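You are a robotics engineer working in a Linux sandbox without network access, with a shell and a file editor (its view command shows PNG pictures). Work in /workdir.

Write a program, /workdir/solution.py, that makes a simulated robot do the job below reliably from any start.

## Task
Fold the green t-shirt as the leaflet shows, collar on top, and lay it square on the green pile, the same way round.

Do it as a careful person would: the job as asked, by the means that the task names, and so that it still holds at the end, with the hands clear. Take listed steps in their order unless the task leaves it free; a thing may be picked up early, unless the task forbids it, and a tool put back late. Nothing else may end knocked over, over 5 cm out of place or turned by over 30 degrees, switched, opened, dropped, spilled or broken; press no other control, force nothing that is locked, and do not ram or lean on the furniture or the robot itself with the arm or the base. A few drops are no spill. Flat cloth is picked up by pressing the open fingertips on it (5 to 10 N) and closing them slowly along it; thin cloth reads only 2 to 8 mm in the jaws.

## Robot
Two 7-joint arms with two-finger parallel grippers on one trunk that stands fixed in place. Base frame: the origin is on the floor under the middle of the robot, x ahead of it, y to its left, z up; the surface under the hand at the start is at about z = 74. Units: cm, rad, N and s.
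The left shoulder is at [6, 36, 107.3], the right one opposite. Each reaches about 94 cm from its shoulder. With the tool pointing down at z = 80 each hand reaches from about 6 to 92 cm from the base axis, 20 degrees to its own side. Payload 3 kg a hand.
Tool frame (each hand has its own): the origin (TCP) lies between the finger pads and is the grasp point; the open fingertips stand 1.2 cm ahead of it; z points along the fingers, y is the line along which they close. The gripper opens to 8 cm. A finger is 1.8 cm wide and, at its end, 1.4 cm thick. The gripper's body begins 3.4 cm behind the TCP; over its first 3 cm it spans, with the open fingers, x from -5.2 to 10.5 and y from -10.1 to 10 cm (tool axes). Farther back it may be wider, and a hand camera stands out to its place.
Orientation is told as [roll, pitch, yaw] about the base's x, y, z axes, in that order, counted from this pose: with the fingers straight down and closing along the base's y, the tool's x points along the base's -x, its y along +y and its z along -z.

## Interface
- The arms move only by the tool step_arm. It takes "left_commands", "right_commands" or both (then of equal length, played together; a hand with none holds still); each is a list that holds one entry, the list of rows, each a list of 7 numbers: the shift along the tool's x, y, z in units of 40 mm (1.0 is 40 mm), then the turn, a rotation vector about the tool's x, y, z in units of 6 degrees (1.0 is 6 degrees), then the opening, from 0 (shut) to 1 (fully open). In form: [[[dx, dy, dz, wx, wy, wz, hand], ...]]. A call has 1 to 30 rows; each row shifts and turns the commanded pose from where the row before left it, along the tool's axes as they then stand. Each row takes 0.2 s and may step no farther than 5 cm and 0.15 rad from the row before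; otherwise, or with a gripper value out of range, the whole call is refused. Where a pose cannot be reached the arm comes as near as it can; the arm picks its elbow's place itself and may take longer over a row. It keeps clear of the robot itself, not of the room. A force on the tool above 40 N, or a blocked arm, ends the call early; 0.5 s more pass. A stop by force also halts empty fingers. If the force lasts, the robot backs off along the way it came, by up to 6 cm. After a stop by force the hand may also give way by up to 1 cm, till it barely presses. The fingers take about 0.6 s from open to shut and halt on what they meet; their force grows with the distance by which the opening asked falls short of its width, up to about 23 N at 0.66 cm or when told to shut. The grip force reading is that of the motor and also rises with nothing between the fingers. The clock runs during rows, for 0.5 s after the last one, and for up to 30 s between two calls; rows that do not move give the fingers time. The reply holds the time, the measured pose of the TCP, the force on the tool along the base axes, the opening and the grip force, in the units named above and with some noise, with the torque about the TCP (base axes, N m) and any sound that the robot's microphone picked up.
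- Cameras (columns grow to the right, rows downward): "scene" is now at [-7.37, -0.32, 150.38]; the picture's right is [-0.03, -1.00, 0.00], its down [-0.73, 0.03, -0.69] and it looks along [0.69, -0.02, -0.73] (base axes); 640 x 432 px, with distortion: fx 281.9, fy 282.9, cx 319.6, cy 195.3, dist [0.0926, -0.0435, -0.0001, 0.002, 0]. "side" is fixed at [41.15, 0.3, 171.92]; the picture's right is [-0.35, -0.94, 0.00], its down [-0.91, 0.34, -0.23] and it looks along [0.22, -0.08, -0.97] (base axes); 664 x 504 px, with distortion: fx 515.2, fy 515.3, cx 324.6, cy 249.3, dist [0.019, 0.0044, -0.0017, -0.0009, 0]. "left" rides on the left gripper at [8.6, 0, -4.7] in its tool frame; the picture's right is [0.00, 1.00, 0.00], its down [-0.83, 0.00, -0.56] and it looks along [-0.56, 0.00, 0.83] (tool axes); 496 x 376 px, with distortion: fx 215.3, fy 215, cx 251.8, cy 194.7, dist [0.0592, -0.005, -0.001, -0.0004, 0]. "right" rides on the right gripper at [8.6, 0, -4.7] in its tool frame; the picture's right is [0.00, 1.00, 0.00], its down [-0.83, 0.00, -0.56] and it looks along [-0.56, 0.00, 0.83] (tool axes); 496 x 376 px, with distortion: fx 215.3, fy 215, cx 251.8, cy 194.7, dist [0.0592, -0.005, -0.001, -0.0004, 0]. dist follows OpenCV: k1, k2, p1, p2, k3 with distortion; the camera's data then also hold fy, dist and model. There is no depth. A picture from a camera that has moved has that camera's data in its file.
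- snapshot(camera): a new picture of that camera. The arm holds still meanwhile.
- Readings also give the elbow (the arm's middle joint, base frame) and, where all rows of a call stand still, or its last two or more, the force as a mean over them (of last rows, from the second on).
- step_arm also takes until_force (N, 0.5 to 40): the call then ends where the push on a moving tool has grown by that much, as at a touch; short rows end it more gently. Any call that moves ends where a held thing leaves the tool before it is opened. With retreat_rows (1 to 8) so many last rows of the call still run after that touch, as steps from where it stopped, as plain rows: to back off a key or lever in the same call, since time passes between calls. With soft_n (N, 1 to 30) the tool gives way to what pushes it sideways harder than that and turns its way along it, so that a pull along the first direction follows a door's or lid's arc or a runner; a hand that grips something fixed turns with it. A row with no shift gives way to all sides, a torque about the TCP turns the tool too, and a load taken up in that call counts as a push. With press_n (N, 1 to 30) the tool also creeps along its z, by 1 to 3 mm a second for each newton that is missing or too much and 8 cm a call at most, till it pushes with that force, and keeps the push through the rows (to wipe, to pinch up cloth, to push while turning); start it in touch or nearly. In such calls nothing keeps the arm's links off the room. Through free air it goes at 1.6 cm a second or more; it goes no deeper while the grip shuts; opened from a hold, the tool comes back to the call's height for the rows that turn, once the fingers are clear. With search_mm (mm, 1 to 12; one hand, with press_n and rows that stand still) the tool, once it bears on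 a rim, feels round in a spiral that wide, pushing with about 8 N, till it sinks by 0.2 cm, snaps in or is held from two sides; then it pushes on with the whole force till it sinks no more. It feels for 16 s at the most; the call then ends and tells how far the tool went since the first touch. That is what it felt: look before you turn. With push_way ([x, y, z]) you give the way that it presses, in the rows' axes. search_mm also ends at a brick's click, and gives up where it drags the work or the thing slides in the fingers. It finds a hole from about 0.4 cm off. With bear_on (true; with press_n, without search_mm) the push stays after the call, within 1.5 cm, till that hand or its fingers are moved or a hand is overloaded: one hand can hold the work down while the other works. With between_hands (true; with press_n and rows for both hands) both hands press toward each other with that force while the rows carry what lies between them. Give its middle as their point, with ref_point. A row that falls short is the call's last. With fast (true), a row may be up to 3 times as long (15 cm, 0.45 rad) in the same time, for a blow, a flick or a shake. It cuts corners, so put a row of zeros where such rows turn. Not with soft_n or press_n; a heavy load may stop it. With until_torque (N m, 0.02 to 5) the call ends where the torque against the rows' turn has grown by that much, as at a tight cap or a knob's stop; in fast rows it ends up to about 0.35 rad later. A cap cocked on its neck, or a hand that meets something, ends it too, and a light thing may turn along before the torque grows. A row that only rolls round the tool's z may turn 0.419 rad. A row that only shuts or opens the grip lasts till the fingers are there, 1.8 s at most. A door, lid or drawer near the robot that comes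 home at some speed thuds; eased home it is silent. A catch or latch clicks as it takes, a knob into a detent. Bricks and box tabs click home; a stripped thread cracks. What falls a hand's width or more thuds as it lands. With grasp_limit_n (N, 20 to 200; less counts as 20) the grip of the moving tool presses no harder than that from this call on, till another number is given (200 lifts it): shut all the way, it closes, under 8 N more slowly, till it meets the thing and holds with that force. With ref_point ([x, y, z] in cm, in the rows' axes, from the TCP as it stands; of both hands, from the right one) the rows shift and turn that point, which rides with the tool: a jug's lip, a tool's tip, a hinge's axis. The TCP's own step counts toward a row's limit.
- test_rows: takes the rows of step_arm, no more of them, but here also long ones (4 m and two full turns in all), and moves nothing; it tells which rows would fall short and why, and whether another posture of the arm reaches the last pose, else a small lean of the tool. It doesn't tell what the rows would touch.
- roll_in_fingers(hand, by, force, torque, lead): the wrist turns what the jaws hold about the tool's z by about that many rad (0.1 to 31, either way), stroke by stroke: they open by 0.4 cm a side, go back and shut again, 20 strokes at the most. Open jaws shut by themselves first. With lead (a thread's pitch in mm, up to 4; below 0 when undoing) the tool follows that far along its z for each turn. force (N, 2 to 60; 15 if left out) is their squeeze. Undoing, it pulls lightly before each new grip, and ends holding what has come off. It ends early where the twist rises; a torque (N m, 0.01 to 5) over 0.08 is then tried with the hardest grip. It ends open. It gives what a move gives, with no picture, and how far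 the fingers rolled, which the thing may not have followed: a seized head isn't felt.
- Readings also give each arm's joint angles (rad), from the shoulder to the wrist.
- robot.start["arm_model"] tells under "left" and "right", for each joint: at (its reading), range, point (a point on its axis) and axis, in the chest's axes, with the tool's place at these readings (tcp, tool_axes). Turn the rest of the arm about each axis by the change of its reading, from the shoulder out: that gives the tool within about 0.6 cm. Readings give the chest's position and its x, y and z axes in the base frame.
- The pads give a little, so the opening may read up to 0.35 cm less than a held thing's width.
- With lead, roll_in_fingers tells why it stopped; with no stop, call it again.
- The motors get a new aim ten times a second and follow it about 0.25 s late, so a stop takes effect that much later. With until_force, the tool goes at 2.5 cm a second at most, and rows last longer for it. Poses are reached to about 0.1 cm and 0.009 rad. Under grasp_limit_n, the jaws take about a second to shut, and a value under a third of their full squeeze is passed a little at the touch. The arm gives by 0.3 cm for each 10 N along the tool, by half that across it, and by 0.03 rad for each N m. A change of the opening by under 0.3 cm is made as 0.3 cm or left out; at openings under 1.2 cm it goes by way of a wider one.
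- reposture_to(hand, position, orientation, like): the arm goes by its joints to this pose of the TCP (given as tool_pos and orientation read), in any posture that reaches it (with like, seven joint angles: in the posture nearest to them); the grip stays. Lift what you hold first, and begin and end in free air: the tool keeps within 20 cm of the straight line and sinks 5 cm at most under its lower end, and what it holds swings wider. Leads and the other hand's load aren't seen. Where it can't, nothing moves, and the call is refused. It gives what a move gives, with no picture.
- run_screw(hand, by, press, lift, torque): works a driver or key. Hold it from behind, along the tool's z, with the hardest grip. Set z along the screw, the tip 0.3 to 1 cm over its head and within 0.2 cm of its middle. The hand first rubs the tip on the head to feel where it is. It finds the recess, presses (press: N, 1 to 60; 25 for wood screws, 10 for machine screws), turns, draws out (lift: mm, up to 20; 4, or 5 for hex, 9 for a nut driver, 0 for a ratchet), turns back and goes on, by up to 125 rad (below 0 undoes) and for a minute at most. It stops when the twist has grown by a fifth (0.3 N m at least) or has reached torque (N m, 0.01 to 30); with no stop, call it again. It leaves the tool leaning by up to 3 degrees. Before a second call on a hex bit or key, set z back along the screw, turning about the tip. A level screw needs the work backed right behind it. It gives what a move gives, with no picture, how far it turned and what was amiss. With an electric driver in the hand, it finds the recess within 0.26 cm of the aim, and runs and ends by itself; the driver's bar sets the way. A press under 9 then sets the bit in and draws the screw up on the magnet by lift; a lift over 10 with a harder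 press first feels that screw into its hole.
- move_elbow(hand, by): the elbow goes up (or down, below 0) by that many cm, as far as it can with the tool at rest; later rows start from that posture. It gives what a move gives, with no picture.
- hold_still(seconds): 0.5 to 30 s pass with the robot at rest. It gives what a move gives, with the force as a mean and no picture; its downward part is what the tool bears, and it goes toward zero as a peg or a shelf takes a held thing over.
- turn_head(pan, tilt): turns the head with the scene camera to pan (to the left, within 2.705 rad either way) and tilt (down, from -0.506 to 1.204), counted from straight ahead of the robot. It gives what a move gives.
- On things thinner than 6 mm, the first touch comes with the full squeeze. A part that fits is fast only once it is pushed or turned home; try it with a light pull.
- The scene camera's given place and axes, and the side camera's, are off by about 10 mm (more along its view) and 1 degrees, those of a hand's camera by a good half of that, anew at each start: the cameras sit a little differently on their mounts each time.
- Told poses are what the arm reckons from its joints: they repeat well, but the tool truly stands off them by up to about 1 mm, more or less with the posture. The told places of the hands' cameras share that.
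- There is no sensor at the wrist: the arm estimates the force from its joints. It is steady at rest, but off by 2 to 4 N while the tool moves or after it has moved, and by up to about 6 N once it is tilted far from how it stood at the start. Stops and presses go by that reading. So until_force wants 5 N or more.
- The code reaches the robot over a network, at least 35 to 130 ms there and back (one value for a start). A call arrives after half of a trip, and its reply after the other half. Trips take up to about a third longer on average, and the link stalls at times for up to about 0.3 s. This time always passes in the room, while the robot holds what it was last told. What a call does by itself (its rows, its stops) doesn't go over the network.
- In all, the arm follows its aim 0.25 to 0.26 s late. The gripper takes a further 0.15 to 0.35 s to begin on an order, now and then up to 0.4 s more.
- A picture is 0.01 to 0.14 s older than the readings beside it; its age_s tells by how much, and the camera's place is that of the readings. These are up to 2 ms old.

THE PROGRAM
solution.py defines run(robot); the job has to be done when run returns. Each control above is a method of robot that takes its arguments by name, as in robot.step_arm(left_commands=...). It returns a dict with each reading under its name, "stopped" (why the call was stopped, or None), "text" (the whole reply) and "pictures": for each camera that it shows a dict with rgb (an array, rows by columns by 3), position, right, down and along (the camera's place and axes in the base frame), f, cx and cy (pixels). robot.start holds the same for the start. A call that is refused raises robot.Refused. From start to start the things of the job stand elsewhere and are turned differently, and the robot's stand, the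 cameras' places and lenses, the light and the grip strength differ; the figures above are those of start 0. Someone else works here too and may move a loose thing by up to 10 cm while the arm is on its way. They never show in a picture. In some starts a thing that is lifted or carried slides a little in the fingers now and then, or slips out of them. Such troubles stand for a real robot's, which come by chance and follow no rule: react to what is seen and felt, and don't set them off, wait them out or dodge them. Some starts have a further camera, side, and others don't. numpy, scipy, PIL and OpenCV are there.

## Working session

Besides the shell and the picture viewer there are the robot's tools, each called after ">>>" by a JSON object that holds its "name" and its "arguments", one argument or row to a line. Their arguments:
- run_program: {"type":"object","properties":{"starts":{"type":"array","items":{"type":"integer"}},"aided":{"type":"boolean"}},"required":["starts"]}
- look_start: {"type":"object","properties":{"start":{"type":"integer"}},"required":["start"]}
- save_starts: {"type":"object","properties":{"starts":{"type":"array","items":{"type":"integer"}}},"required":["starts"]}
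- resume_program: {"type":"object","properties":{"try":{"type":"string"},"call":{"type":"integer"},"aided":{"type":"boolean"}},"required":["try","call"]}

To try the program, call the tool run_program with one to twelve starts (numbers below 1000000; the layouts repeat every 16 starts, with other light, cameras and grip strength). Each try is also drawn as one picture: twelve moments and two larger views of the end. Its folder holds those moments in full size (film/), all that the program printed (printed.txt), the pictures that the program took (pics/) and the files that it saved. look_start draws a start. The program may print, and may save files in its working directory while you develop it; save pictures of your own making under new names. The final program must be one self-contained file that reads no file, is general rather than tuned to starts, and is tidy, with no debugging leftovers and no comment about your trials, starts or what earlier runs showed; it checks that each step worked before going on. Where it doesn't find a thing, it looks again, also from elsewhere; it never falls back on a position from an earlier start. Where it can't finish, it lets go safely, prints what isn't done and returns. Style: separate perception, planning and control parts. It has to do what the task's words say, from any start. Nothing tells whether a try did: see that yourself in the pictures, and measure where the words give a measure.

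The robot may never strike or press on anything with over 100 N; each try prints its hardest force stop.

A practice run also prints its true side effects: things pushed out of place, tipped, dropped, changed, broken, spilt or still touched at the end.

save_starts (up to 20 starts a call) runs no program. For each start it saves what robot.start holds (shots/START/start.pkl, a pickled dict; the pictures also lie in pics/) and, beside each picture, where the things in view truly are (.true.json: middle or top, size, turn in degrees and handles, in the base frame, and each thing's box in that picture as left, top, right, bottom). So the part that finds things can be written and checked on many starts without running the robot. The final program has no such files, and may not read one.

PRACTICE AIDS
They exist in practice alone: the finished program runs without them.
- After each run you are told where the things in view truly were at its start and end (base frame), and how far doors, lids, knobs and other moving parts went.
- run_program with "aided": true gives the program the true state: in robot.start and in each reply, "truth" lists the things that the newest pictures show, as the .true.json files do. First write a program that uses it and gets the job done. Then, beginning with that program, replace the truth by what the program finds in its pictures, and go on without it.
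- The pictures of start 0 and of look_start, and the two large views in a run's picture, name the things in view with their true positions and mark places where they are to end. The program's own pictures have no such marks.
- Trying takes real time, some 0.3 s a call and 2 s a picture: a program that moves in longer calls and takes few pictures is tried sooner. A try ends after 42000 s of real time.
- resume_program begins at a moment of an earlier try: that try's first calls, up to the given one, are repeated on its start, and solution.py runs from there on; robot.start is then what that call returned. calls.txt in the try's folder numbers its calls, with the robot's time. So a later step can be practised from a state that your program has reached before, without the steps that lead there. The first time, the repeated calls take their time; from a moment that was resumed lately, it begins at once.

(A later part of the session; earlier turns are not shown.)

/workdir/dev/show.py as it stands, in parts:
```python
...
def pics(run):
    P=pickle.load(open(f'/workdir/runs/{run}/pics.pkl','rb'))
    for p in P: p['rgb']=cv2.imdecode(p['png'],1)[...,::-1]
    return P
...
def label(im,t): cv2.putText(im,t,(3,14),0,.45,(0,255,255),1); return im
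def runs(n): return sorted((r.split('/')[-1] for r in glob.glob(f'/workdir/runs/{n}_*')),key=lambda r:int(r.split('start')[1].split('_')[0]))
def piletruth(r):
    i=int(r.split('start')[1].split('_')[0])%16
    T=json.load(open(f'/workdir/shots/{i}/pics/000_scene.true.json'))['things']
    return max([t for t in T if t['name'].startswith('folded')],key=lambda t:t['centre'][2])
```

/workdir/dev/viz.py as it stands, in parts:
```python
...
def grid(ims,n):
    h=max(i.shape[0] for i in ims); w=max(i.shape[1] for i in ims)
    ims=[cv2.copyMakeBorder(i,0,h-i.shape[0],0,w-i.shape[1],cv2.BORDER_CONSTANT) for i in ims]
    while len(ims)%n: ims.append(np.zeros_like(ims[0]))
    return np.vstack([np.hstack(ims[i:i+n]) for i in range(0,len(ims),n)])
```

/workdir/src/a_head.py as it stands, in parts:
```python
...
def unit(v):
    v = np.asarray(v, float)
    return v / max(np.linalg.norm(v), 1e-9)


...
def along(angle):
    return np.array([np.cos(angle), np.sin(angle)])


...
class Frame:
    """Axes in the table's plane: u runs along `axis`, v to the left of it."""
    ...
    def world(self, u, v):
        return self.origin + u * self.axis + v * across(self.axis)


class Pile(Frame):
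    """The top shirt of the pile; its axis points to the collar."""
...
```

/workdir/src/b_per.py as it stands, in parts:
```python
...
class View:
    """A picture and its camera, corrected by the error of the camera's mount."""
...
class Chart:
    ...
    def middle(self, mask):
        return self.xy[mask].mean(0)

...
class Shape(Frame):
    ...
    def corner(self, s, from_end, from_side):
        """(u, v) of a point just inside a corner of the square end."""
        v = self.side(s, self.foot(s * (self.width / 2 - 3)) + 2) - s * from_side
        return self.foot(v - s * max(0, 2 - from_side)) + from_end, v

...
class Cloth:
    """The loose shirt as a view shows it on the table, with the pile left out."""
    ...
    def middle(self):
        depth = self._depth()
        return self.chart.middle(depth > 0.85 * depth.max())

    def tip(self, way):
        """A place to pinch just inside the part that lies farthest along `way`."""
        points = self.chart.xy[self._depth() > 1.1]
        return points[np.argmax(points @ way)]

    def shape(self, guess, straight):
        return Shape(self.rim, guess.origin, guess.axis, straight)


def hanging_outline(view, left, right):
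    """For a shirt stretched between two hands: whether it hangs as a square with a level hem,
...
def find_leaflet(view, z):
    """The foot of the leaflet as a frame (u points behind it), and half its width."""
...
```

```bash
cd /workdir; cat src/e_job.py; cat dev/zdev.py dev/v1.py dev/mk.sh dev/show.py dev/viz.py
```

```text
# ---------------------------------------------------------------- the job

class Job:
    """The steps of the job, each of which looks, acts and checks."""

    def __init__(self, robot):
        self.robot, self.arms, self.mounts = robot, Arms(robot), {}
        self.top = self.pile = self.home = self.room = self.hem = self.pile_place = None
        self.laid = False

    # ---- moving about and looking

    def view(self, camera):
        time.sleep(0.15)
        return View(self.robot.snapshot(camera=camera)['pictures'][camera], camera, self.mounts.get(camera))

    def raised(self, hand, z=TABLE + 13):
        pose = self.arms.pose(hand)
        return pose.shifted([0, 0, max(0, z - pose.p[2])])

    def fly(self, goals):
        """Takes empty hands to poses high over the table, by way of a better posture where one is needed."""
        ways = {}
        for hand, goal in goals.items():
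            if distance(goal.p, self.arms.position(hand)) > 1 or self.arms.twisted(hand):
                clear = self.raised(hand, TABLE + 22)
                ways[hand] = [aloft(hand, clear.p + at(8 * unit(goal.p - clear.p)[:2], 0)), goal]
        if ways and any(self.arms.twisted(hand) for hand in ways):
            self.arms.attempt({hand: [self.raised(hand, TABLE + 20)] for hand in ways})
        elif not ways or not self.arms.attempt(ways, 60):
            return
        for hand in sorted(ways, key=lambda hand: -abs(goals[hand].p[1])):
            self.arms.reposture(hand, goals[hand])

    def look(self, hand, target, height=42):
        goals = {hand: viewpoint(hand, target, height)}
        if not self.arms.holds(other(hand)):
            goals[other(hand)] = parked(other(hand))
        self.fly(goals)
        return self.view(hand)

    def see_cloth(self, hand, target, height=42):
        low, high = (max(self.room.near_edge - 12, 8), target[1] - 45), (target[0] + 35, target[1] + 45)
        return Cloth(self.look(hand, target, height), low, high, self.pile, self.room.leaflet)

    def see_spread(self, back=21):
        return self.see_cloth('left', self.hem - [back, 0])

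    # ---- gripping

    def check_hold(self, hands):
        if not all(self.arms.holds(hand) for hand in hands):
            raise Trouble('the cloth is not between the fingers')

    def carry(self, ways, speed):
        self.arms.move(ways, speed)
        self.check_hold(ways)

    def let_go(self, hands):
        self.arms.grip(hands, 3)
        self.arms.attempt({hand: [self.arms.pose(hand).shifted([0, 0, 9])] for hand in hands}, 24)

    def pinch(self, approaches):
        """Presses the open fingertips on the cloth and closes them; takes each hand's pose above and on the cloth.
        Returns whether every hand has got hold."""
        self.arms.move({hand: [self.raised(hand), above, grip.shifted([0, 0, 2.8])]
                        for hand, (above, grip) in approaches.items()})
        self.arms.move({hand: [grip] for hand, (_, grip) in approaches.items()}, 4.5)
        self.arms.grip(approaches, 0)
        if all(self.arms.holds(hand) for hand in approaches):
            return True
        self.let_go(approaches)
        return False

    def pinch_by_touch(self, hand, grip, start):
        """As pinch, for cloth of unknown thickness that is no higher than `start`."""
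        self.arms.move({hand: [self.raised(hand), grip.shifted([0, 0, TABLE + 17 - grip.p[2]]),
                               grip.shifted([0, 0, start + FINGERTIP - grip.p[2]])]})
        self.arms.attempt({hand: [grip]}, 2.5, until_force=7)
        self.arms.grip([hand], 0)
        self.arms.move({hand: [self.arms.pose(hand).shifted([0, 0, 5])]}, 20)
        return self.arms.holds(hand)

    def set_down(self):
        """Lowers whatever the hands hold to the table, lets go and clears the hands."""
        holding = [hand for hand in HANDS if self.arms.holds(hand)]
        if holding and self.hem is not None:
            ways = {}
            for hand in holding:
                p = self.arms.position(hand)
                place = [self.rope_x(), self.hem[1] + 10 * SIGN[hand] * len(holding)]
                ways[hand] = [aloft(hand, at(place, max(p[2], TABLE + 20))), aloft(hand, at(place, TABLE + 8))]
            self.arms.attempt(ways, 20)
        self.let_go(HANDS)
        self.fly({hand: parked(hand) for hand in HANDS})

    # ---- getting to know the table

    def find_pile(self):
        self.fly({hand: parked(hand) for hand in HANDS})
        for pan in (None, 0.0, -0.45, 0.45):
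            if pan is not None:
                self.robot.turn_head(pan=pan, tilt=0.85)
            view = self.view('scene')
            try:
                return view, find_pile_roughly(view, TABLE + 4)
            except Trouble:
                continue
        raise Trouble('the pile is not to be seen')

    def feel_top(self, place):
        touch = pinching('right', place, bearing('right', place), 2, TABLE + 2)
        self.arms.move({'right': [touch.shifted([0, 0, 18]), touch.shifted([0, 0, 8])]})
        self.arms.attempt({'right': [touch]}, 2.5, until_force=6)
        top = self.arms.position('right')[2] - FINGERTIP
        self.arms.move({'right': [touch.shifted([0, 0, 18])]})
        if top < TABLE + 1.5:
            raise Trouble('the pile is not where it was seen')
        return top

    def survey(self):
        """Finds the pile, tunes the cameras on its print, and decides where to work."""
        self.mounts = {}
        _, rough = self.find_pile()
        near = rough.world(3, 0)
        self.top = self.feel_top(near)
        overview, views = self.find_pile()[0], []
        for hand in ('right', 'left'):
            for pose in calibration_poses(hand, at(near, self.top)):
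                self.fly({hand: pose, other(hand): parked(other(hand))})
                views.append(self.view(hand))
        self.mounts = calibrate([overview] + views, near, self.top)
        overview.remount(self.mounts['scene'])
        self.pile = measure_pile(self.look('right', near, 38), near, self.top)
        self.home = self.pile.origin
        self.room = Room(*find_table_edges(overview, self.home, TABLE), *find_leaflet(overview, TABLE))
        self.hem, self.pile_place = lay_out(self.room, self.pile, self.top)

    # ---- sliding the pile

    def see_pile(self):
        view = self.look('right', self.pile.origin, 38)
        if self.laid:
            rim = self.pile.local(measure_stack(view, self.pile, self.top)[0])
            self.pile = self.pile.moved_to(self.pile.world(*np.percentile(rim, [3, 97], axis=0).mean(0)))
        else:
            self.pile = measure_pile(view, self.pile.origin, self.top)

    def check_pile(self):
        """Looks at the pile again; if someone has moved it, that is where it belongs now."""
        before = self.pile.origin
        self.see_pile()
        if distance(before, self.pile.origin) > 3:
            self.home = self.home + self.pile.origin - before
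            self.pile_place = lay_out(self.room, self.pile, self.top)[1]

    def push_pile(self, goal):
        for (face, way, shift), hand in itertools.product(pushes(self.pile, goal), ('right', 'left')):
            for touch in pushing(hand, face, way, self.laid):
                ready, end = touch.shifted(at(-2.5 * way, 0)), touch.shifted(at(shift, 0))
                approach = [ready.shifted([0, 0, 14]), ready.shifted([0, 0, 2])]
                self.fly({other(hand): parked(other(hand))})
                if self.arms.can_follow({hand: approach + [touch, end]}):
                    self.arms.move({hand: approach})
                    self.arms.move({hand: [ready, touch, end]}, 9)
                    self.arms.attempt({hand: [end.shifted(at(-2.5 * way, 0.7)), end.shifted(at(-3.5 * way, 13))]}, 20)
                    self.pile = self.pile.moved_to(self.pile.origin + shift)
                    return
        raise Trouble('the pile cannot be pushed from any side')

    def slide_pile(self, goal, within):
        for _ in range(4):
            if distance(self.pile.origin, goal) < within:
                return
            self.push_pile(goal)
            self.see_pile()
        if distance(self.pile.origin, goal) > within + 1:
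            raise Trouble('the pile does not go where it is pushed')

    def make_room(self):
        if overlap(self.pile, self.pile.origin[None], self.hem[None]).max() > 1:
            self.slide_pile(self.pile_place, 2)

    # ---- step 1: spreading the shirt face down

    def rope_x(self):
        return float(np.clip(self.hem[0] - 20, 42, 52))

    def trail(self, height, length):
        """The left hand lets the shirt hang, then trails it leftward so that its lowest part lies out to the right."""
        start = np.array([self.rope_x(), self.hem[1] - 14])
        self.carry({'left': [self.raised('left', TABLE + 18), aloft('left', at(start, TABLE + height))]}, 40)
        self.arms.grip(['left'], 0)
        self.carry({'left': [aloft('left', at(start + [0, length], TABLE + max(6, height + 4 - length)))]}, 28)

    def draw_out(self):
        """Takes the shirt anywhere and lays it out long, which brings one of its ends to light."""
        self.fly({hand: parked(hand) for hand in HANDS})
        for deep in (False, True, True):
            if self.laid:
                place = self.pile.origin
            else:
                near = Cloth(self.view('scene'), (self.room.near_edge, -70), (100, 70), self.pile, self.room.leaflet, TABLE + 3).middle()
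                place = Cloth(self.look('left', near, 36), near - 25, near + 25, self.pile, self.room.leaflet, TABLE + 3).middle()
            roomy = self.room.far_limit(place[1] - 12, place[1] + 12) > place[0] + 11
            grip = pinching('left', place, -0.6 if roomy else 0, 8, PINCH_HEIGHT if deep else TABLE + 4.4)
            if self.pinch_by_touch('left', grip, TABLE + 9):
                self.laid = False
                self.trail(46, 42)
                self.arms.grip(['left'], 7)
                return
            self.fly({'left': parked('left')})
        raise Trouble('the shirt cannot be picked up')

    def take_end(self, hand, way):
        """Pinches the part of the shirt that lies farthest along `way`."""
        for _ in range(3):
            tip = self.see_cloth(hand, np.array([self.rope_x(), self.hem[1] - 6]), 34).tip(way)
            if self.pinch_by_touch(hand, pinching(hand, tip, sideways(hand), 3.4, PINCH_HEIGHT - 0.2), TABLE + 3):
                return
        raise Trouble('an end of the shirt cannot be picked up')

    def stretch(self):
        """Holds the shirt up taut between the hands and tells how it hangs."""
        def apart(half):
            return {hand: [aloft(hand, np.array([self.rope_x(), self.hem[1] + SIGN[hand] * half, TABLE + 44]))]
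                    for hand in HANDS}

        self.carry(apart(14), 35)
        self.arms.attempt(apart(28), 2.5, until_force=5.5)
        self.check_hold(HANDS)
        return hanging_outline(self.view('scene'), self.arms.position('left'), self.arms.position('right'))

    def lay_from_top(self, drop):
        """Lays the stretched shirt down toward the robot, so that its lower end lies where the hem is to be."""
        first = self.hem[0] - 1
        last = max(first - drop - 3, 31)
        ways = {}
        for hand in HANDS:
            y = self.arms.position(hand)[1] - 0.8 * SIGN[hand]
            stops = (first, drop + 2), (first - 12, drop - 9), (last, max(3, drop + 1 - first + last))
            ways[hand] = [aloft(hand, np.array([x, y, TABLE + z])) for x, z in stops]
        self.carry(ways, 22)
        self.let_go(HANDS)

    def hang_by_sleeves(self):
        """From one end in the left hand, gets a sleeve into each hand and lays the shirt down. Returns whether it did."""
        for bias in (-0.55, 0.2, -0.9):
            self.trail(56, 34)
            self.take_end('right', unit([bias, -1]))
            square, drop, lowest = self.stretch()
            left_has_hem = drop > 25 and lowest > 0.6
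            if square or left_has_hem or bias == -0.9:
                self.lay_from_top(max(drop, 25))
                return square
            self.arms.grip(['right'], 4)
            self.fly({'right': parked('right')})

    def hem_shape(self, cloth, straight):
        shape = cloth.shape(Frame(self.hem, (-1, 0)), straight)
        if abs(shape.width - SHIRT_WIDTH) > 4 or shape.axis[0] > -0.9 or abs(shape.skew) > 0.25:
            raise Trouble('the hem does not lie open')
        return shape

    def lay_from_hem(self, cloth):
        """Lifts the shirt by the corners of its hem and lays it down again, which smooths it."""
        shape = self.hem_shape(cloth, (2, 12))
        spots = {hand: shape.world(*shape.corner(-SIGN[hand], 0.6, 1.6)) for hand in HANDS}
        grips = {hand: pinching(hand, spot, sideways(hand, heading(-shape.axis)), 3.2) for hand, spot in spots.items()}
        if self.pinch({hand: (grip.shifted([0, 0, 10]), grip) for hand, grip in grips.items()}):
            half = max(distance(*spots.values()), SHIRT_WIDTH - 3.4) / 2
            ways = {hand: hem_lay(hand, spot, self.hem, half) for hand, spot in spots.items()}
            self.carry({hand: way[0] for hand, way in ways.items()}, 30)
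            self.carry({hand: way[1] for hand, way in ways.items()}, 22)
            self.let_go(HANDS)

    def is_smooth(self, shape):
        seen_length = min(SHIRT_LENGTH, shape.origin[0] - self.room.near_edge + 1)
        return (abs(shape.width - SHIRT_WIDTH) < 1.6 and shape.scatter < 0.9 and abs(shape.skew) < 0.06
                and shape.length > seen_length - 2
                and all(abs(shape.outermost(s, 22)[1]) > SLEEVE[1] - 4 for s in (1, -1)))

    def spread(self):
        """Returns the outline of the shirt once it lies smooth and face down with its collar toward the robot."""
        self.draw_out()
        for _ in range(4):
            self.take_end('left', np.array([0.0, -1.0]))
            if not self.hang_by_sleeves():
                continue
            cloth = self.see_spread()
            for _ in range(4):
                self.lay_from_hem(cloth)
                cloth = self.see_spread()
                if cloth.shows_print:
                    break
                shape = self.hem_shape(cloth, (3, 20))
                if self.is_smooth(shape):
                    return shape
        raise Trouble('the shirt does not come to lie smooth and face down')

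    # ---- steps 2 and 3: sides and sleeves in, hem up

    def turn_edge(self, plan, shape, straight, speed):
        """Pinches and turns over an edge as `plan` has it for the shirt's outline; looks again after a miss."""
        for _ in range(3):
            ways = plan(shape)
            if self.pinch({hand: way[:2] for hand, way in ways.items()}):
                self.carry({hand: way[2:] for hand, way in ways.items()}, speed)
                return self.let_go(HANDS)
            shape = self.see_spread().shape(shape, straight)
        raise Trouble('an edge of the shirt cannot be picked up')

    def fold_side(self, shape, hem_hand, width, last_height):
        """Folds in the side of the given hand, with its sleeve, so that `width` is left."""
        s = -SIGN[hem_hand]

        def plan(shape):
            line = s * (width + FOLD_LOSS - shape.width / 2)
            u, v = shape.outermost(s, 22)
            on_table = shape.world(u, v)[0] - self.room.near_edge - 1.2
            spots = {hem_hand: shape.corner(s, 1.7, 0.7),
                     other(hem_hand): (u, v - s * 0.9) if on_table > 0 else (u + on_table, shape.side(s, u + on_table) - s * 0.9)}
            return {hand: side_fold(hand, shape.world(u, v), shape.world(u, 2 * line - v), heading(-shape.axis),
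                                    hand == hem_hand, TABLE + 2.1 if hand == hem_hand else last_height)
                    for hand, (u, v) in spots.items()}

        self.turn_edge(plan, shape, (3, 20), 20)
        shape = self.see_spread().shape(shape, (3, 20))
        if abs(shape.width - width) > 1.8 or abs(shape.outermost(s, 0)[1]) > shape.width / 2 + 1.8:
            raise Trouble('a side of the shirt is not folded in neatly')
        return shape

    def fold_hem(self, strip):
        def plan(shape):
            overhangs = shape.world(SHIRT_LENGTH, 0)[0] < self.room.near_edge + 1
            line = (SHIRT_LENGTH if overhangs else shape.length) - self.pile.length - 1.0
            spots = {hand: shape.corner(-SIGN[hand], 0.8, 1.9) for hand in HANDS}
            return {hand: hem_fold(hand, shape.world(u, np.sign(v) * max(abs(v), 7)),
                                   shape.world(2 * line - u, np.sign(v) * max(abs(v), 7)), heading(-shape.axis))
                    for hand, (u, v) in spots.items()}

        self.turn_edge(plan, strip, (3, 20), 23)
        packet = self.see_packet(strip)
        if abs(packet.width - self.pile.width - 1) > 2.2 or abs(packet.origin[0] - strip.origin[0] + 20) > 3:
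            raise Trouble('the hem is not folded up neatly')
        return packet

    def see_packet(self, guess):
        return self.see_cloth('left', self.hem - [29, 0], 34).shape(guess, (2.5, 13))

    # ---- step 4: turning it over on to the pile

    def turn_over(self, packet):
        self.check_pile()
        self.slide_pile(self.pile_place, 1.5)
        self.fly({hand: parked(hand) for hand in HANDS})
        for _ in range(3):
            frame = Frame(packet.origin, -packet.axis)
            grips = {hand: side_by_side(hand, frame, -packet.foot(-7 * SIGN[hand]) - 1.2, 7 * SIGN[hand], TABLE + 1.85,
                                        (0, 0), opening=4.6) for hand in HANDS}
            if self.pinch({hand: (grip.shifted([0, 3 * SIGN[hand], 10]), grip) for hand, grip in grips.items()}):
                break
            packet = self.see_packet(packet)
        else:
            raise Trouble('the folded shirt cannot be picked up')
        back = min(12, frame.origin[0] - 36)
        self.carry({hand: [side_by_side(hand, frame, u, 7 * SIGN[hand], TABLE + z, (-0.2, 0.6))
                           for u, z in ((-1 - back / 4, 9), (-back, 24), (-back, 32))] for hand in HANDS}, 23)
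        ways = {hand: packet_lay(hand, self.pile, self.top, 7 * SIGN[hand]) for hand in HANDS}
        self.carry({hand: way[:1] for hand, way in ways.items()}, 23)
        self.arms.grip(HANDS, 0)
        self.carry({hand: way[1:] for hand, way in ways.items()}, 15)
        self.arms.grip(HANDS, 3)
        self.laid = True
        self.arms.attempt({hand: [way[-1].shifted(at(-1.5 * self.pile.axis, 3.5)), way[-1].shifted(at(-self.pile.axis, 12))]
                           for hand, way in ways.items()}, 20)

    def check_stack(self):
        rim, shows_print = measure_stack(self.look('right', self.pile.origin, 42), self.pile, self.top)
        sticks_out = (np.abs(self.pile.local(rim)) - [self.pile.length / 2, self.pile.width / 2]).max()
        if not shows_print or sticks_out > 3.5:
            raise Trouble('the shirt does not lie square on the pile')

    def fold_and_stack(self):
        self.make_room()
        width = self.pile.width + 0.1
        shape = self.spread()
        shape = self.fold_side(shape, 'right', (shape.width + width) / 2, TABLE + 2.4)
        strip = self.fold_side(shape, 'left', width, TABLE + 3.2)
        self.turn_over(self.fold_hem(strip))
        self.check_stack()

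    def persist(self, step, tries, undone):
        """Runs a step until it succeeds, clearing the hands after each failure. Returns whether it did."""
        for _ in range(tries):
            try:
                step()
                return True
            except (Trouble, self.robot.Refused) as trouble:
                print(f'{step.__name__}: {trouble}')
                try:
                    self.set_down()
                except (Trouble, self.robot.Refused):
                    break
        print(f'Not done: {undone}.')
        return False

    def put_pile_back(self):
        self.slide_pile(self.home, 2.2)

    def clear_hands(self):
        self.fly({hand: parked(hand) for hand in HANDS})


def run(robot):
    job = Job(robot)
    if job.persist(job.survey, 3, 'the shirt is not folded, as the pile or the leaflet was not found'):
        job.persist(job.fold_and_stack, 4, 'the shirt does not lie neatly folded on the pile')
        job.persist(job.put_pile_back, 2, 'the pile is not back in its place')
    job.persist(job.clear_hands, 1, 'the hands are not clear')


# ======================= dev only
import pickle, traceback, inspect, time
START=None
class Stop(BaseException): pass
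class Spy:
    def __init__(s, robot):
        s._r=robot; s.start=robot.start; s.Refused=robot.Refused; s.t0=time.time(); s.n=0; s.f=open('log.txt','w'); s.truth=robot.start.get('truth'); s.pics=[]; s.job=None; s._last=robot.start; s._tee=None; s.data={}
    def say(s,*a): print(*a,file=s.f); s.f.flush()
    def tag(s):
        f=inspect.currentframe(); names=[]
        while f:
            if isinstance(f.f_locals.get('self'),Job) and f.f_code.co_name not in('persist','fold_and_stack','view','look','carry','see_cloth'): names.append(f.f_code.co_name)
            f=f.f_back
        return '/'.join(names[::-1][:4])
    def dump(s): pickle.dump(s.pics,open('pics.pkl','wb')); pickle.dump(s.data,open('data.pkl','wb'))
    def __getattr__(s,name):
        if name.startswith('_'): raise AttributeError(name)
        fn=getattr(s._r,name)
        def call(**kw):
            try: r=fn(**kw)
            except s.Refused as e:
                s.n+=1; s.say(f'#{s.n} REFUSED {name} [{s.tag()}] {str(e)[:200]}'); raise
            s.n+=1
            if r.get('truth'): s.truth=r['truth']
            for t in s.truth or []:
                if t['name']=='green t-shirt': s._tee=t
            if name=='snapshot':
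                c=kw['camera']; p=dict(r['pictures'][c]); s.say(f'#{s.n} snap {c} [{s.tag()}] pic{len(s.pics)}')
                p['png']=cv2.imencode('.jpg',np.ascontiguousarray(p.pop('rgb')[...,::-1]),[1,97])[1]
                p.update(cam=c,tag=s.tag(),tee=s._tee,n=s.n,truth=s.truth,mount=s.job.mounts.get(c) if s.job else None,reading={k:v for k,v in s._last.items() if k not in('pictures','text','truth','arm_model')}); s.pics.append(p)
            elif name=='test_rows': s.say(f'#{s.n} test [{s.tag()}]',r['text'][:150])
            elif 'left_tool_pos' in r:
                s._last=r
                hs=[h for h in('left','right') if h+'_commands' in kw or kw.get('hand')==h]
                s.say(f"#{s.n} {time.time()-s.t0:.0f}s clk{r['clock']} [{s.tag()}] {name if name!='step_arm' else ''} "+' '.join(f"{h[0].upper()}{np.round(r[h+'_tool_pos'],1).tolist()} F{r[h+'_contact_force']} w{r[h+'_gripper_width']} q{np.round(r[h+'_joint angles'],1).tolist()}".replace(', ',',') for h in hs)+(f" STOP {r['stopped'][:110]}" if r['stopped'] else ''))
                extra=[l for l in r['text'].split('\n') if ':' not in l[:32] or 'sound' in l or 'short' in l or 'reach' in l]
                extra=[l[:200] for l in extra if 'joints allow' not in l and not l.startswith('stopped')]
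                if extra: s.say('      TEXT',extra)
            return r
        return call
def _brief(x):
    if isinstance(x,Shape): return f"Shape o{x.origin.round(1)} a{np.degrees(heading(-x.axis)):.1f} w{x.width:.1f} l{x.length:.1f} sc{x.scatter:.2f} sk{x.skew:.2f} out{[np.round(x.outermost(k,min(22,x.length/2)),1).tolist() for k in(1,-1)]}"
    if isinstance(x,Pile): return f"Pile {x.origin.round(1)} a{np.degrees(heading(x.axis)):.1f} {x.length:.1f}x{x.width:.1f}"
    if isinstance(x,tuple): return str([_brief(y) for y in x])
    if isinstance(x,np.ndarray): return str(x.round(1).tolist()) if x.size<9 else 'arr'
    return str(round(x,2) if isinstance(x,float) else x)[:150]
def _watch(S,owner,name):
    fn=owner[name] if isinstance(owner,dict) else getattr(owner,name)
    def w(*a,**k):
        r=fn(*a,**k); S.say('   >>',name,_brief(r)); return r
    w.__name__=name
    if isinstance(owner,dict): owner[name]=w
    else: setattr(owner,name,w)
_run=run; _Job_init=Job.__init__; _Tr_init=Trouble.__init__
def run(robot):
    S=Spy(robot)
    def init(self,r): _Job_init(self,r); S.job=self
    Job.__init__=init
    troubles=[]
    def tinit(self,m): _Tr_init(self,m); S.say('   !! TROUBLE',m); troubles.append(m)
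    Trouble.__init__=tinit
    for n in('measure_pile','hanging_outline','lay_out','find_table_edges'): _watch(S,globals(),n)
    for n in('shape','tip','middle'): _watch(S,Cloth,n)
    for n in('feel_top','is_smooth'): _watch(S,Job,n)
    globals()['print']=lambda *a,**k:(S.f.write(' '.join(map(str,a))+'\n'),S.f.flush())
    try: dev(S)
    except Stop: S.say('DEV STOP')
    except Exception: S.say('EXC',traceback.format_exc())
    j=S.job
    if j is not None: S.data.update({k:(v if k not in('pile','room') or v is None else {a:(vars(b) if isinstance(b,Frame) else b) for a,b in vars(v).items()}) for k,v in vars(j).items() if k not in('robot','arms')})
    S.dump()
def dev(S):
    job=Job(S)
    if job.persist(job.survey,2,'survey'):
        job.persist(job.fold_and_stack,1,'fold')
        job.persist(job.put_pile_back,1,'back')
        job.look('right',job.pile.origin,42)
#!/bin/sh
cd /workdir/src
if [ -z "$1" ]; then cat a_head.py b_per.py c_plan.py d_ctl.py e_job.py > ../solution.py
else cat a_head.py b_per.py c_plan.py d_ctl.py e_job.py ../dev/zdev.py ../dev/$1.py > ../solution.py; fi
python3 -c "compile(open('/workdir/solution.py').read(),'s','exec')"
import sys,glob
from viz import *
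def pics(run):
    P=pickle.load(open(f'/workdir/runs/{run}/pics.pkl','rb'))
    for p in P: p['rgb']=cv2.imdecode(p['png'],1)[...,::-1]
    return P
def topc(p,c=None,half=(30,34),s=6,mark=True):
    t=p.get('tee'); c=t['centre'] if c is None else c
    im,px=top(p,c[0]-half[0],c[0]+half[0],c[1]-half[1],c[1]+half[1],s)
    if mark and t:
        for q in t['own_corners']+[t['neck']]: cv2.circle(im,px(q),2,(0,0,255),-1)
    return im
def label(im,t): cv2.putText(im,t,(3,14),0,.45,(0,255,255),1); return im
def runs(n): return sorted((r.split('/')[-1] for r in glob.glob(f'/workdir/runs/{n}_*')),key=lambda r:int(r.split('start')[1].split('_')[0]))
def piletruth(r):
    i=int(r.split('start')[1].split('_')[0])%16
    T=json.load(open(f'/workdir/shots/{i}/pics/000_scene.true.json'))['things']
    return max([t for t in T if t['name'].startswith('folded')],key=lambda t:t['centre'][2])
import numpy as np, cv2, pickle, json
def project(c,P):
    P=np.asarray(P,float)-np.asarray(c['position'])
    z=P@np.asarray(c['along']); z=np.where(z>1e-3,z,1e-3); x=P@np.asarray(c['right'])/z; y=P@np.asarray(c['down'])/z
    k1,k2,p1,p2,k3=c['dist']; r2=x*x+y*y; bad=r2>3.0; r2=np.minimum(r2,3.0)
    d=1+k1*r2+k2*r2*r2+k3*r2**3
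    u=c['f']*(x*d+2*p1*x*y+p2*(r2+2*x*x))+c['cx']; v=c['fy']*(y*d+p1*(r2+2*y*y)+2*p2*x*y)+c['cy']
    u=np.where(bad,-1e3,u)
    return np.stack([u,v],-1)
def top(c,x0=10,x1=115,y0=-80,y1=100,s=3,z=74):
    X,Y=np.meshgrid(x1-np.arange(int((x1-x0)*s))/s,y1-np.arange(int((y1-y0)*s))/s,indexing='ij')
    uv=project(c,np.stack([X,Y,np.full_like(X,z)],-1)).astype(np.float32)
    im=cv2.remap(np.ascontiguousarray(c['rgb'][...,::-1]),uv[...,0],uv[...,1],cv2.INTER_CUBIC)
    return im,(lambda p:(int(round((y1-p[1])*s)),int(round((x1-p[0])*s))))
def load(path):
    c=json.load(open(path+'.json')); c['rgb']=cv2.imread(path+'.png')[...,::-1]; return c
def grid(ims,n):
    h=max(i.shape[0] for i in ims); w=max(i.shape[1] for i in ims)
    ims=[cv2.copyMakeBorder(i,0,h-i.shape[0],0,w-i.shape[1],cv2.BORDER_CONSTANT) for i in ims]
    while len(ims)%n: ims.append(np.zeros_like(ims[0]))
    return np.vstack([np.hstack(ims[i:i+n]) for i in range(0,len(ims),n)])
```

View /workdir/start0/pics/000_scene.png

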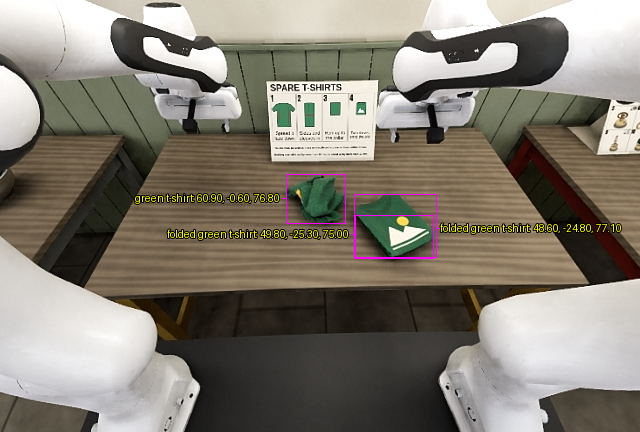

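```bash
cd /workdir/dev; cat t.py; ls ../runs | head -50; python3 -c "
from show import *
for r in runs('004')[:2]+runs('005')+runs('006')+runs('007')+runs('008')+runs('009'):
    P=pics(r); print(r,[(p['cam'],p['tag']) for p in P]); 
print(P[0].keys())
"; cat e3.py
```

```text
import time,pickle
exec(''.join(open(f'../src/{f}.py').read() for f in('a_head','b_per','c_plan')))
from show import pics,runs,label,grid,piletruth,top
ims=[];seen=set();plans={}
for r in runs('011')+runs('004'):
    P=pics(r); t=piletruth(r); c=np.array(t['centre'][:2]); i=int(r.split('start')[1])
    sv=[p for p in P if p['tag']=='survey'][0]; v=View(sv,'scene')
    f=find_pile_roughly(v,78.2)
    views=[v]+[View(p,p['cam']) for p in P if p['tag'].startswith('cal')]
    try: M=calibrate(views,f.origin,78.2)
    except Trouble: M={'scene':np.zeros(6)}
    v.remount(M['scene']); room=Room(*find_table_edges(v,f.origin,74),*find_leaflet(v,74))
    pl=Pile(c,along(np.radians(t['yaw']+90)),22.3,18.2)
    H=[p for p in P if p['tag']=='home']; s=''
    if H:
        q=measure_pile(View(H[0],'right',M['right']),f.origin,78.2)
        s=f"pile err {pl.local(q.origin).round(2)} {np.degrees(heading(q.axis))-t['yaw']-90:.1f} size {q.length:.1f} {q.width:.1f}"
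    t0=time.time(); hem,place=lay_out(room,pl,78.2); dt=time.time()-t0
    print(r[9:],f'{dt:.2f}','hem',hem,'cost',hem_cost(room,hem[None]).round(1),'shift',pl.local(place).round(),'->',place.round(),pile_cost(room,pl,78.2,place[None]).round(1),'ov',overlap(pl,np.array([c,place]),hem[None]).ravel().round(1),s)
    if i%16 not in seen:
        seen.add(i%16); plans[i%16]=(hem,place,c,heading(pl.axis))
        ch=Chart(v,(5,-70),(100,60),74,0.35); im=np.ascontiguousarray(ch.rgb[::-1,::-1,::-1].astype(np.uint8)); px=lambda p:(int((60-p[1])/.35),int((100-p[0])/.35))
        T=[(0,16),(28,16),(30,22),(36,24.5),(42.6,12)]; T=T+[(u,-w) for u,w in T[::-1]]
        cv2.polylines(im,[np.array([px(hem+[-u,w]) for u,w in T])],True,(0,255,255)); cv2.polylines(im,[np.array([px(q) for q in pl.moved_to(place).corners()[[0,1,3,2]]])],True,(0,0,255))
        ims.append((i%16,label(im,r)))
pickle.dump(plans,open('/tmp/plans.pkl','wb'))
cv2.imwrite('/tmp/a.png',grid([m for _,m in sorted(ims,key=lambda a:a[0])],4))
002_start0
003_start6
003_start8
003_start9
004_start0
004_start12
004_start13
004_start15
004_start16
004_start21
004_start25
004_start29
004_start5
004_start6
004_start8
004_start9
005_start0
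006_start0
007_start0
008_start0
009_start0
010_start0
011_start1
011_start10
011_start11
011_start14
011_start2
011_start21
011_start25
011_start29
011_start3
011_start31
011_start4
011_start7
012_start0
013_start11
014_start11
004_start0 [('scene', 'survey'), ('left', 'cal0'), ('right', 'cal0'), ('left', 'cal1'), ('right', 'cal1'), ('left', 'cal2'), ('right', 'cal2'), ('left', 'cal3'), ('right', 'cal3'), ('scene', 'hang'), ('left', 'rope1'), ('scene', 'hang'), ('right', 'rope2'), ('scene', 'stretch'), ('left', 'flat'), ('scene', 'hem'), ('right', 'after hem'), ('right', 'after sleeve')]
004_start5 [('scene', 'survey'), ('left', 'cal0'), ('right', 'cal0'), ('left', 'cal1'), ('right', 'cal1'), ('left', 'cal2'), ('right', 'cal2'), ('left', 'cal3'), ('right', 'cal3'), ('scene', 'hang'), ('left', 'rope1'), ('scene', 'hang'), ('right', 'rope2'), ('scene', 'stretch'), ('right', 'diag'), ('scene', 'stretch'), ('left', 'flat'), ('scene', 'mid'), ('right', 'after mid'), ('right', 'after sleeve')]
005_start0 [('left', ''), ('left', 'hempinch'), ('right', 'hempinch'), ('left', 'hempinch'), ('right', 'hempinch'), ('left', 'lift'), ('right', 'lift'), ('scene', 'hang'), ('left', 'laid'), ('right', 'laid'), ('left', 'flat')]
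006_start0 [('right', 'Rhem'), ('right', 'Rhem'), ('right', 'Rsl'), ('left', 'Rsl'), ('left', 'Lsl'), ('left', 'Lsl'), ('left', 'Lhem'), ('left', 'Lhem'), ('left', 'half'), ('right', 'half')]
007_start0 [('right', 'cal'), ('right', 'cal'), ('right', 'cal'), ('right', 'cal'), ('left', 'cal'), ('left', 'cal'), ('left', 'cal'), ('left', 'cal'), ('left', 'flat'), ('left', 'foldR'), ('left', 'foldL'), ('left', 'hem'), ('right', 'hem'), ('left', 'hem')]
008_start0 [('left', 'hem'), ('scene', 'over'), ('scene', 'laid'), ('left', 'laid'), ('right', 'laid'), ('left', 'placed'), ('right', 'placed'), ('right', 'side')]
009_start0 [('left', 'hem'), ('scene', 'over'), ('scene', 'laid'), ('left', 'laid'), ('right', 'laid'), ('left', 'placed'), ('right', 'placed'), ('right', 'side')]
dict_keys(['position', 'right', 'down', 'along', 'f', 'cx', 'cy', 'fy', 'dist', 'model', 'age_s', 'png', 'cam', 'tag', 'tee', 'n', 'truth', 'reading', 'rgb'])
LAY={(60,0):(0,29,85,-11),(44,14):(5,19,67,-15),(49,7):(6,22,71,-22),(46,5):(8,19,64,-23),(53,4):(9,29,75,-27),(59,-1):(12,26,72,-15),(46,-10):(13,19,62,-35),(59,-17):(15,27,85,-31)}
Z=74.0
PARK={'left':np.array([35,55,108.]),'right':np.array([35,-55,108.])}
def park(A,*hands): A.move({h:[Pose(at(A.position(h),max(95,A.position(h)[2]))),Pose(PARK[h],bearing(h,PARK[h])*0.5)] for h in hands},speed=60)
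def look(S,A,h,c,tag,hgt=42,yaw=None):
    S.tag=tag
    yaw=bearing(h,c) if yaw is None else yaw
    p=at(c-along(yaw)*3,Z+hgt-7)
    lean=-0.3*along(yaw)
    while wrist_span(h,p,lean)>69: p[:2]-=along(yaw); lean*=0.93
    while wrist_span(h,p,lean)<25: p[:2]+=along(yaw)
    A.move({h:[Pose(at(A.position(h),max(88,A.position(h)[2]))),Pose(p,yaw,1,lean)]},speed=60); S.snapshot(camera=h)
def corners(S):
    t=S.tee(); return np.array(t['own_corners']+[t['neck']])
def pinch(S,A,spots,opening=4.0,force=5):
    """spots: hand->(xy, closing dir, yaw or None)"""
    ways={}
    for h,(p,c,yaw) in spots.items():
        if yaw is None: yaw=A.yaws(h,p,heading(c)-np.pi/2)[0]
        lean=needed_lean(h,at(p,Z+TIP),across(c),0.32)
        ways[h]=[Pose(at(A.position(h),max(84,A.position(h)[2]))),Pose(at(p,84),yaw,opening/8,lean),Pose(at(p,Z+TIP+1.8),lean=lean)]
    A.move(ways,speed=45)
    for h,(p,c,yaw) in spots.items():
        A.move({h:Pose(at(p,Z+TIP-0.4),lean=A.aim[h][4:6])},speed=2.5,ease=False,until_force=force)
    A.grip(list(spots),0)
def let_go(A,hands,opening=3.0):
    A.grip(hands,opening/8)
    A.move({h:Pose(A.aim[h][:3]+[0,0,9],lean=A.aim[h][4:6]) for h in hands},speed=24)
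def rope(S,A,h,start,way,top,keep):
    A.move({h:[Pose(at(A.position(h),92)),Pose(at(start,top))]},speed=40)
    S.tag='hang'; S.snapshot(camera='scene')
    oc=corners(S)[:4]; k=np.argmin(oc[:,2]); L=top-oc[k,2]
    run_=min(L-5,keep)
    A.move({h:[Pose(at(start,Z+L)),Pose(at(start+way*(run_+4),Z+L-run_))]},speed=28)
    return k
def arc(p,q,h,z1,n=6):
    return [at(p+(q-p)*(1-np.cos(t))/2,Z+TIP+h*np.sin(t)+(z1-TIP)*t/np.pi) for t in np.linspace(0,np.pi,n+1)[1:]]
def run(robot):
    S=Spy(robot); A=Arms(S)
    c=np.array(S.tee()['centre'][:2]); lay,edge,leaf,pl=LAY[(int(c[0]),int(c[1]))]
    var={13:0,8:0,9:1,15:2,6:1,0:2,5:3,12:3}[lay]
    S.say('layout',lay,'var',var)
    pile=np.array([t['centre'] for t in S.truth if t['name'].startswith('folded')][0][:2])
    S.tag='survey'; park(A,*HANDS); S.snapshot(camera='scene')
    for k,(dx,y,z,yaw,lx,ly) in enumerate([(42,22,106,-0.3,-0.15,0),(50,22,100,-1.5,0,0.1),(38,30,100,0.5,0.0,-0.3),(60,24,104,-2.3,0,-0.1)]):
        S.tag=f'cal{k}'
        A.move({h:Pose([dx,s*y,z],s*yaw,1,np.array([lx,s*ly])) for h,s in zip(HANDS,(1,-1))},speed=60)
        for h in HANDS: S.snapshot(camera=h)
    park(A,'right'); S.tag='heap'
    A.move({'left':[Pose(at(c,92),-0.6,1),Pose(at(c,78.5))]},speed=30); A.grip(['left'],0)
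    x0=edge+22; y0=max(pl+16,-5); st=np.array([x0,y0])
    k=rope(S,A,'left',st,np.array([0,1.]),120,40); let_go(A,['left'],7)
    look(S,A,'left',st+[0,8],'rope1')
    S.tag='tip1'; oc=corners(S); p=oc[k,:2]+[0,1.5]
    pinch(S,A,{'left':(p,np.array([1.,0]),-np.pi/2)})
    rope(S,A,'left',st,np.array([0,1.]),130,30)
    look(S,A,'right',st,'rope2',30)
    oc=corners(S); S.tag='tip2'; k=int(np.argmin(oc[:4,1])); p=oc[k,:2]+[0,1.0]
    pinch(S,A,{'right':(p,np.array([1.,0]),np.pi/2)},3.0)
    yc=max(pl+27,0); xs=edge+24
    def stretch():
        S.tag='stretch'
        A.move({'left':[Pose(at(A.position('left'),100)),Pose([xs,yc+21,118],-np.pi/2)],'right':[Pose(at(A.position('right'),95)),Pose([xs,yc-21,118],np.pi/2)]},speed=35)
        A.move({'left':Pose([xs,yc+26,118]),'right':Pose([xs,yc-26,118])},speed=2.5,ease=False,until_force=5)
        S.snapshot(camera='scene')
        oc=corners(S); return [[i for i in range(4) if np.linalg.norm(oc[i]-A.position(h))<5.5] for h in HANDS]
    def lay_down(x1,drop):
        S.tag='lay'
        ys={h:A.position(h)[1]-s*0.7 for h,s in zip(HANDS,(1,-1))}
        x0=min(x1+drop+2,leaf-8)
        A.move({h:[Pose([x0,ys[h],Z+drop+2]),Pose([x0-12,ys[h],Z+drop-9]),Pose([x1+8,ys[h],Z+5]),Pose([x1,ys[h],Z+TIP+.6])] for h in HANDS},speed=22)
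    held=stretch(); S.say('held',held)
    if held[1]!=[2]:
        lay_down(edge+8,30); let_go(A,['right'])
        look(S,A,'right',np.array([edge+24,yc-5]),'diag')
        oc=corners(S); d=unit(oc[4,:2]-oc[2,:2]); S.tag='tip3'
        pinch(S,A,{'right':(oc[2,:2]+1.5*d,across(d),A.yaws('right',oc[2],heading(d),2*np.pi)[0])},3.0)
        held=stretch(); S.say('held',held)
    lay_down(edge+10,33); let_go(A,HANDS)
    park(A,'right'); cen=np.array([edge+23,yc]); look(S,A,'left',cen,'flat')
    if held!=[[3],[2]]: return
    oc=corners(S)[:,:2]; o=(oc[0]+oc[1])/2; u=unit(oc[4]-o); v=across(u)
    S.say('frame',[np.round([(q-o)@u,(q-o)@v],1).tolist() for q in oc])
    for hem,sl,h in ((1,2,'right'),(0,3,'left')):
        oc=corners(S)[:,:2]; s=np.sign((oc[sl]-o)@v); n=v*s
        def mirror(p): return p-n*(2*((p-o)@n-9.0))
        def fold(spots,tag):
            S.tag=tag; pinch(S,A,{g:(p,cl,None) for g,(p,cl) in spots.items()},3.5)
            A.move({g:[Pose(q) for q in arc(p,mirror(p),max(2.5,0.6*((p-o)@n-9)),2.2)] for g,(p,cl) in spots.items()},speed=15)
            S.snapshot(camera='scene'); let_go(A,list(spots))
        ph=oc[hem]-n*1.0+u*1.5; d=unit(oc[4]-oc[sl]); ps=oc[sl]+d*1.5-u*1.0; pm=oc[hem]-n*1.0+u*17
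        if var==0: fold({h:(ph,n),other(h):(ps,u)},'both')
        else:
            for nm in {1:('sleeve','hem'),2:('hem','sleeve'),3:('mid','sleeve')}[var]:
                oc=corners(S)[:,:2]
                if nm=='sleeve':
                    q=oc[sl]+d*1.5-u*1.0; S.tag=nm; pinch(S,A,{h:(q,u,None)},3.5)
                    A.move({h:[Pose(w) for w in arc(q,mirror(ps),8,2.4)]},speed=15); let_go(A,[h])
                else: fold({h:(oc[hem]-n*1.0+u*1.5 if nm=='hem' else pm,n)},nm)
                look(S,A,h,cen,'after '+nm)
        if var==0: park(A,other(h)); look(S,A,h,cen,'after both')
        park(A,h)
```

```bash
cd /workdir/dev; cat > t3.py <<'E'
import time,pickle
exec(''.join(open(f'../src/{f}.py').read() for f in('a_head','b_per','c_plan')))
from show import pics,runs,label,grid,piletruth,top
ims=[]
def draw(cl,extra=()):
    ch=cl.chart; im=np.ascontiguousarray(ch.rgb[::-1,::-1,::-1].astype(np.uint8))
    hi=ch.xy[-1,-1]; px=lambda p:(int((hi[1]-p[1])/ch.cell),int((hi[0]-p[0])/ch.cell))
    for q in cl.rim: cv2.circle(im,px(q),0,(0,255,255))
    for q in extra: cv2.circle(im,px(q),3,(0,0,255),-1)
    return im
for r in runs('004'):
    P=pics(r); t=piletruth(r); c=np.array(t['centre'][:2])
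    sv=[p for p in P if p['tag']=='survey'][0]; v=View(sv,'scene')
    leaf=find_leaflet(v,74)[0]; pl=Pile(c,along(np.radians(t['yaw']+90)),21.8,17.9)
    out=[r]
    cl=Cloth(v,(20,-70),(100,70),pl,leaf,77); out.append(f"mid {(cl.middle()-sv['tee']['centre'][:2]).round(1)} ar{cl.area:.0f}")
    for p in P:
        if p['tag']=='stretch':
            rd=p['reading']; out.append(str(np.round(hanging_outline(View(p,'scene'),np.array(rd['left_tool_pos']),np.array(rd['right_tool_pos'])),2))+str([np.round(q[2]) for q in p['tee']['own_corners']]).replace('np.float64',''))
        if p['tag'] in('rope1','rope2','flat'):
            cc=np.array(p['tee']['centre'][:2])
            try:
                cl=Cloth(View(p,p['cam']),cc-[32,40],cc+[32,40],pl,leaf); ex=[]
                if p['tag']=='rope1': ex=[cl.tip(np.array([0,-1.]))]
                if p['tag']=='rope2': ex=[cl.tip(unit([-.55,-1.]))]
                if p['tag']=='flat':
                    s=cl.shape(Frame(cc+[20,0],(-1,0)),(2,12)); ex=[s.world(*s.corner(k,.6,1.6)) for k in(1,-1)]; out.append(f'w{s.width:.1f} sk{s.skew:.2f} sc{s.scatter:.2f} pr{cl.shows_print}')
                im=draw(cl,ex); hi=cl.chart.xy[-1,-1]
                for k,q in enumerate(p['tee']['own_corners']): cv2.putText(im,str(k),(int((hi[1]-q[1])/.2)-4,int((hi[0]-q[0])/.2)+4),0,.4,(255,0,255),1)
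                ims.append(cv2.resize(label(im,r[9:]+p['tag']),None,fx=.75,fy=.75,interpolation=cv2.INTER_AREA))
            except Trouble as e: out.append(p['tag']+str(e))
    print(*out)
cv2.imwrite('/tmp/a.png',grid(ims,6))
E
python3 t3.py
```

```text
004_start0 mid [-0.8 -2.1] ar276 [ 1.   32.83  0.3 ][(86.0), (85.0), (117.0), (117.0)] w32.9 sk-0.00 sc0.12 prFalse
004_start5 mid [-1.3 -1.6] ar268 [ 0.   28.52  0.37][(103.0), (116.0), (88.0), (117.0)] [ 1.   33.4   0.28][(88.0), (85.0), (117.0), (117.0)] w30.5 sk-0.09 sc0.22 prFalse
004_start6 mid [-2.2 -4.1] ar267 [ 1.   35.24  0.23][(84.0), (84.0), (117.0), (118.0)] w32.2 sk0.01 sc0.33 prFalse
004_start8 mid [-0.3 -1.2] ar272 [ 1.   32.87  0.29][(86.0), (85.0), (116.0), (117.0)] w32.0 sk-0.02 sc0.16 prFalse
004_start9 mid [-0.6 -0.8] ar272 [ 0.   19.06  0.49][(97.0), (115.0), (118.0), (117.0)] [ 1.   31.21  0.33][(87.0), (85.0), (116.0), (117.0)] w31.3 sk-0.12 sc4.82 prFalse
004_start12 mid [-5.  -3.3] ar282 [ 1.   36.91  0.25][(86.0), (86.0), (117.0), (117.0)] w32.1 sk-0.01 sc0.12 prFalse
004_start13 mid [-2.1 -1.5] ar255 [ 1.   32.69  0.29][(86.0), (86.0), (118.0), (117.0)] w31.5 sk0.01 sc0.29 prFalse
004_start15 mid [-2.4 -0.2] ar260 [ 1.   32.67  0.29][(87.0), (86.0), (117.0), (117.0)] w32.2 sk-0.02 sc0.12 prFalse
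004_start16 mid [-0.5 -1.5] ar282 [ 1.   33.09  0.3 ][(85.0), (84.0), (118.0), (117.0)] w30.8 sk0.01 sc0.14 prFalse
004_start21 mid [-1.7 -0.2] ar262 [ 1.   33.33  0.32][(87.0), (86.0), (117.0), (117.0)] w31.4 sk0.01 sc0.21 prFalse
004_start25 mid [-3.7 -0.2] ar254 [ 1.   33.49  0.61][(87.0), (87.0), (116.0), (117.0)] w32.8 sk-0.01 sc0.12 prFalse
004_start29 mid [-2.2 -2.1] ar273 [ 1.   34.9   0.28][(87.0), (86.0), (116.0), (118.0)] w31.6 sk-0.02 sc0.59 prFalse
```

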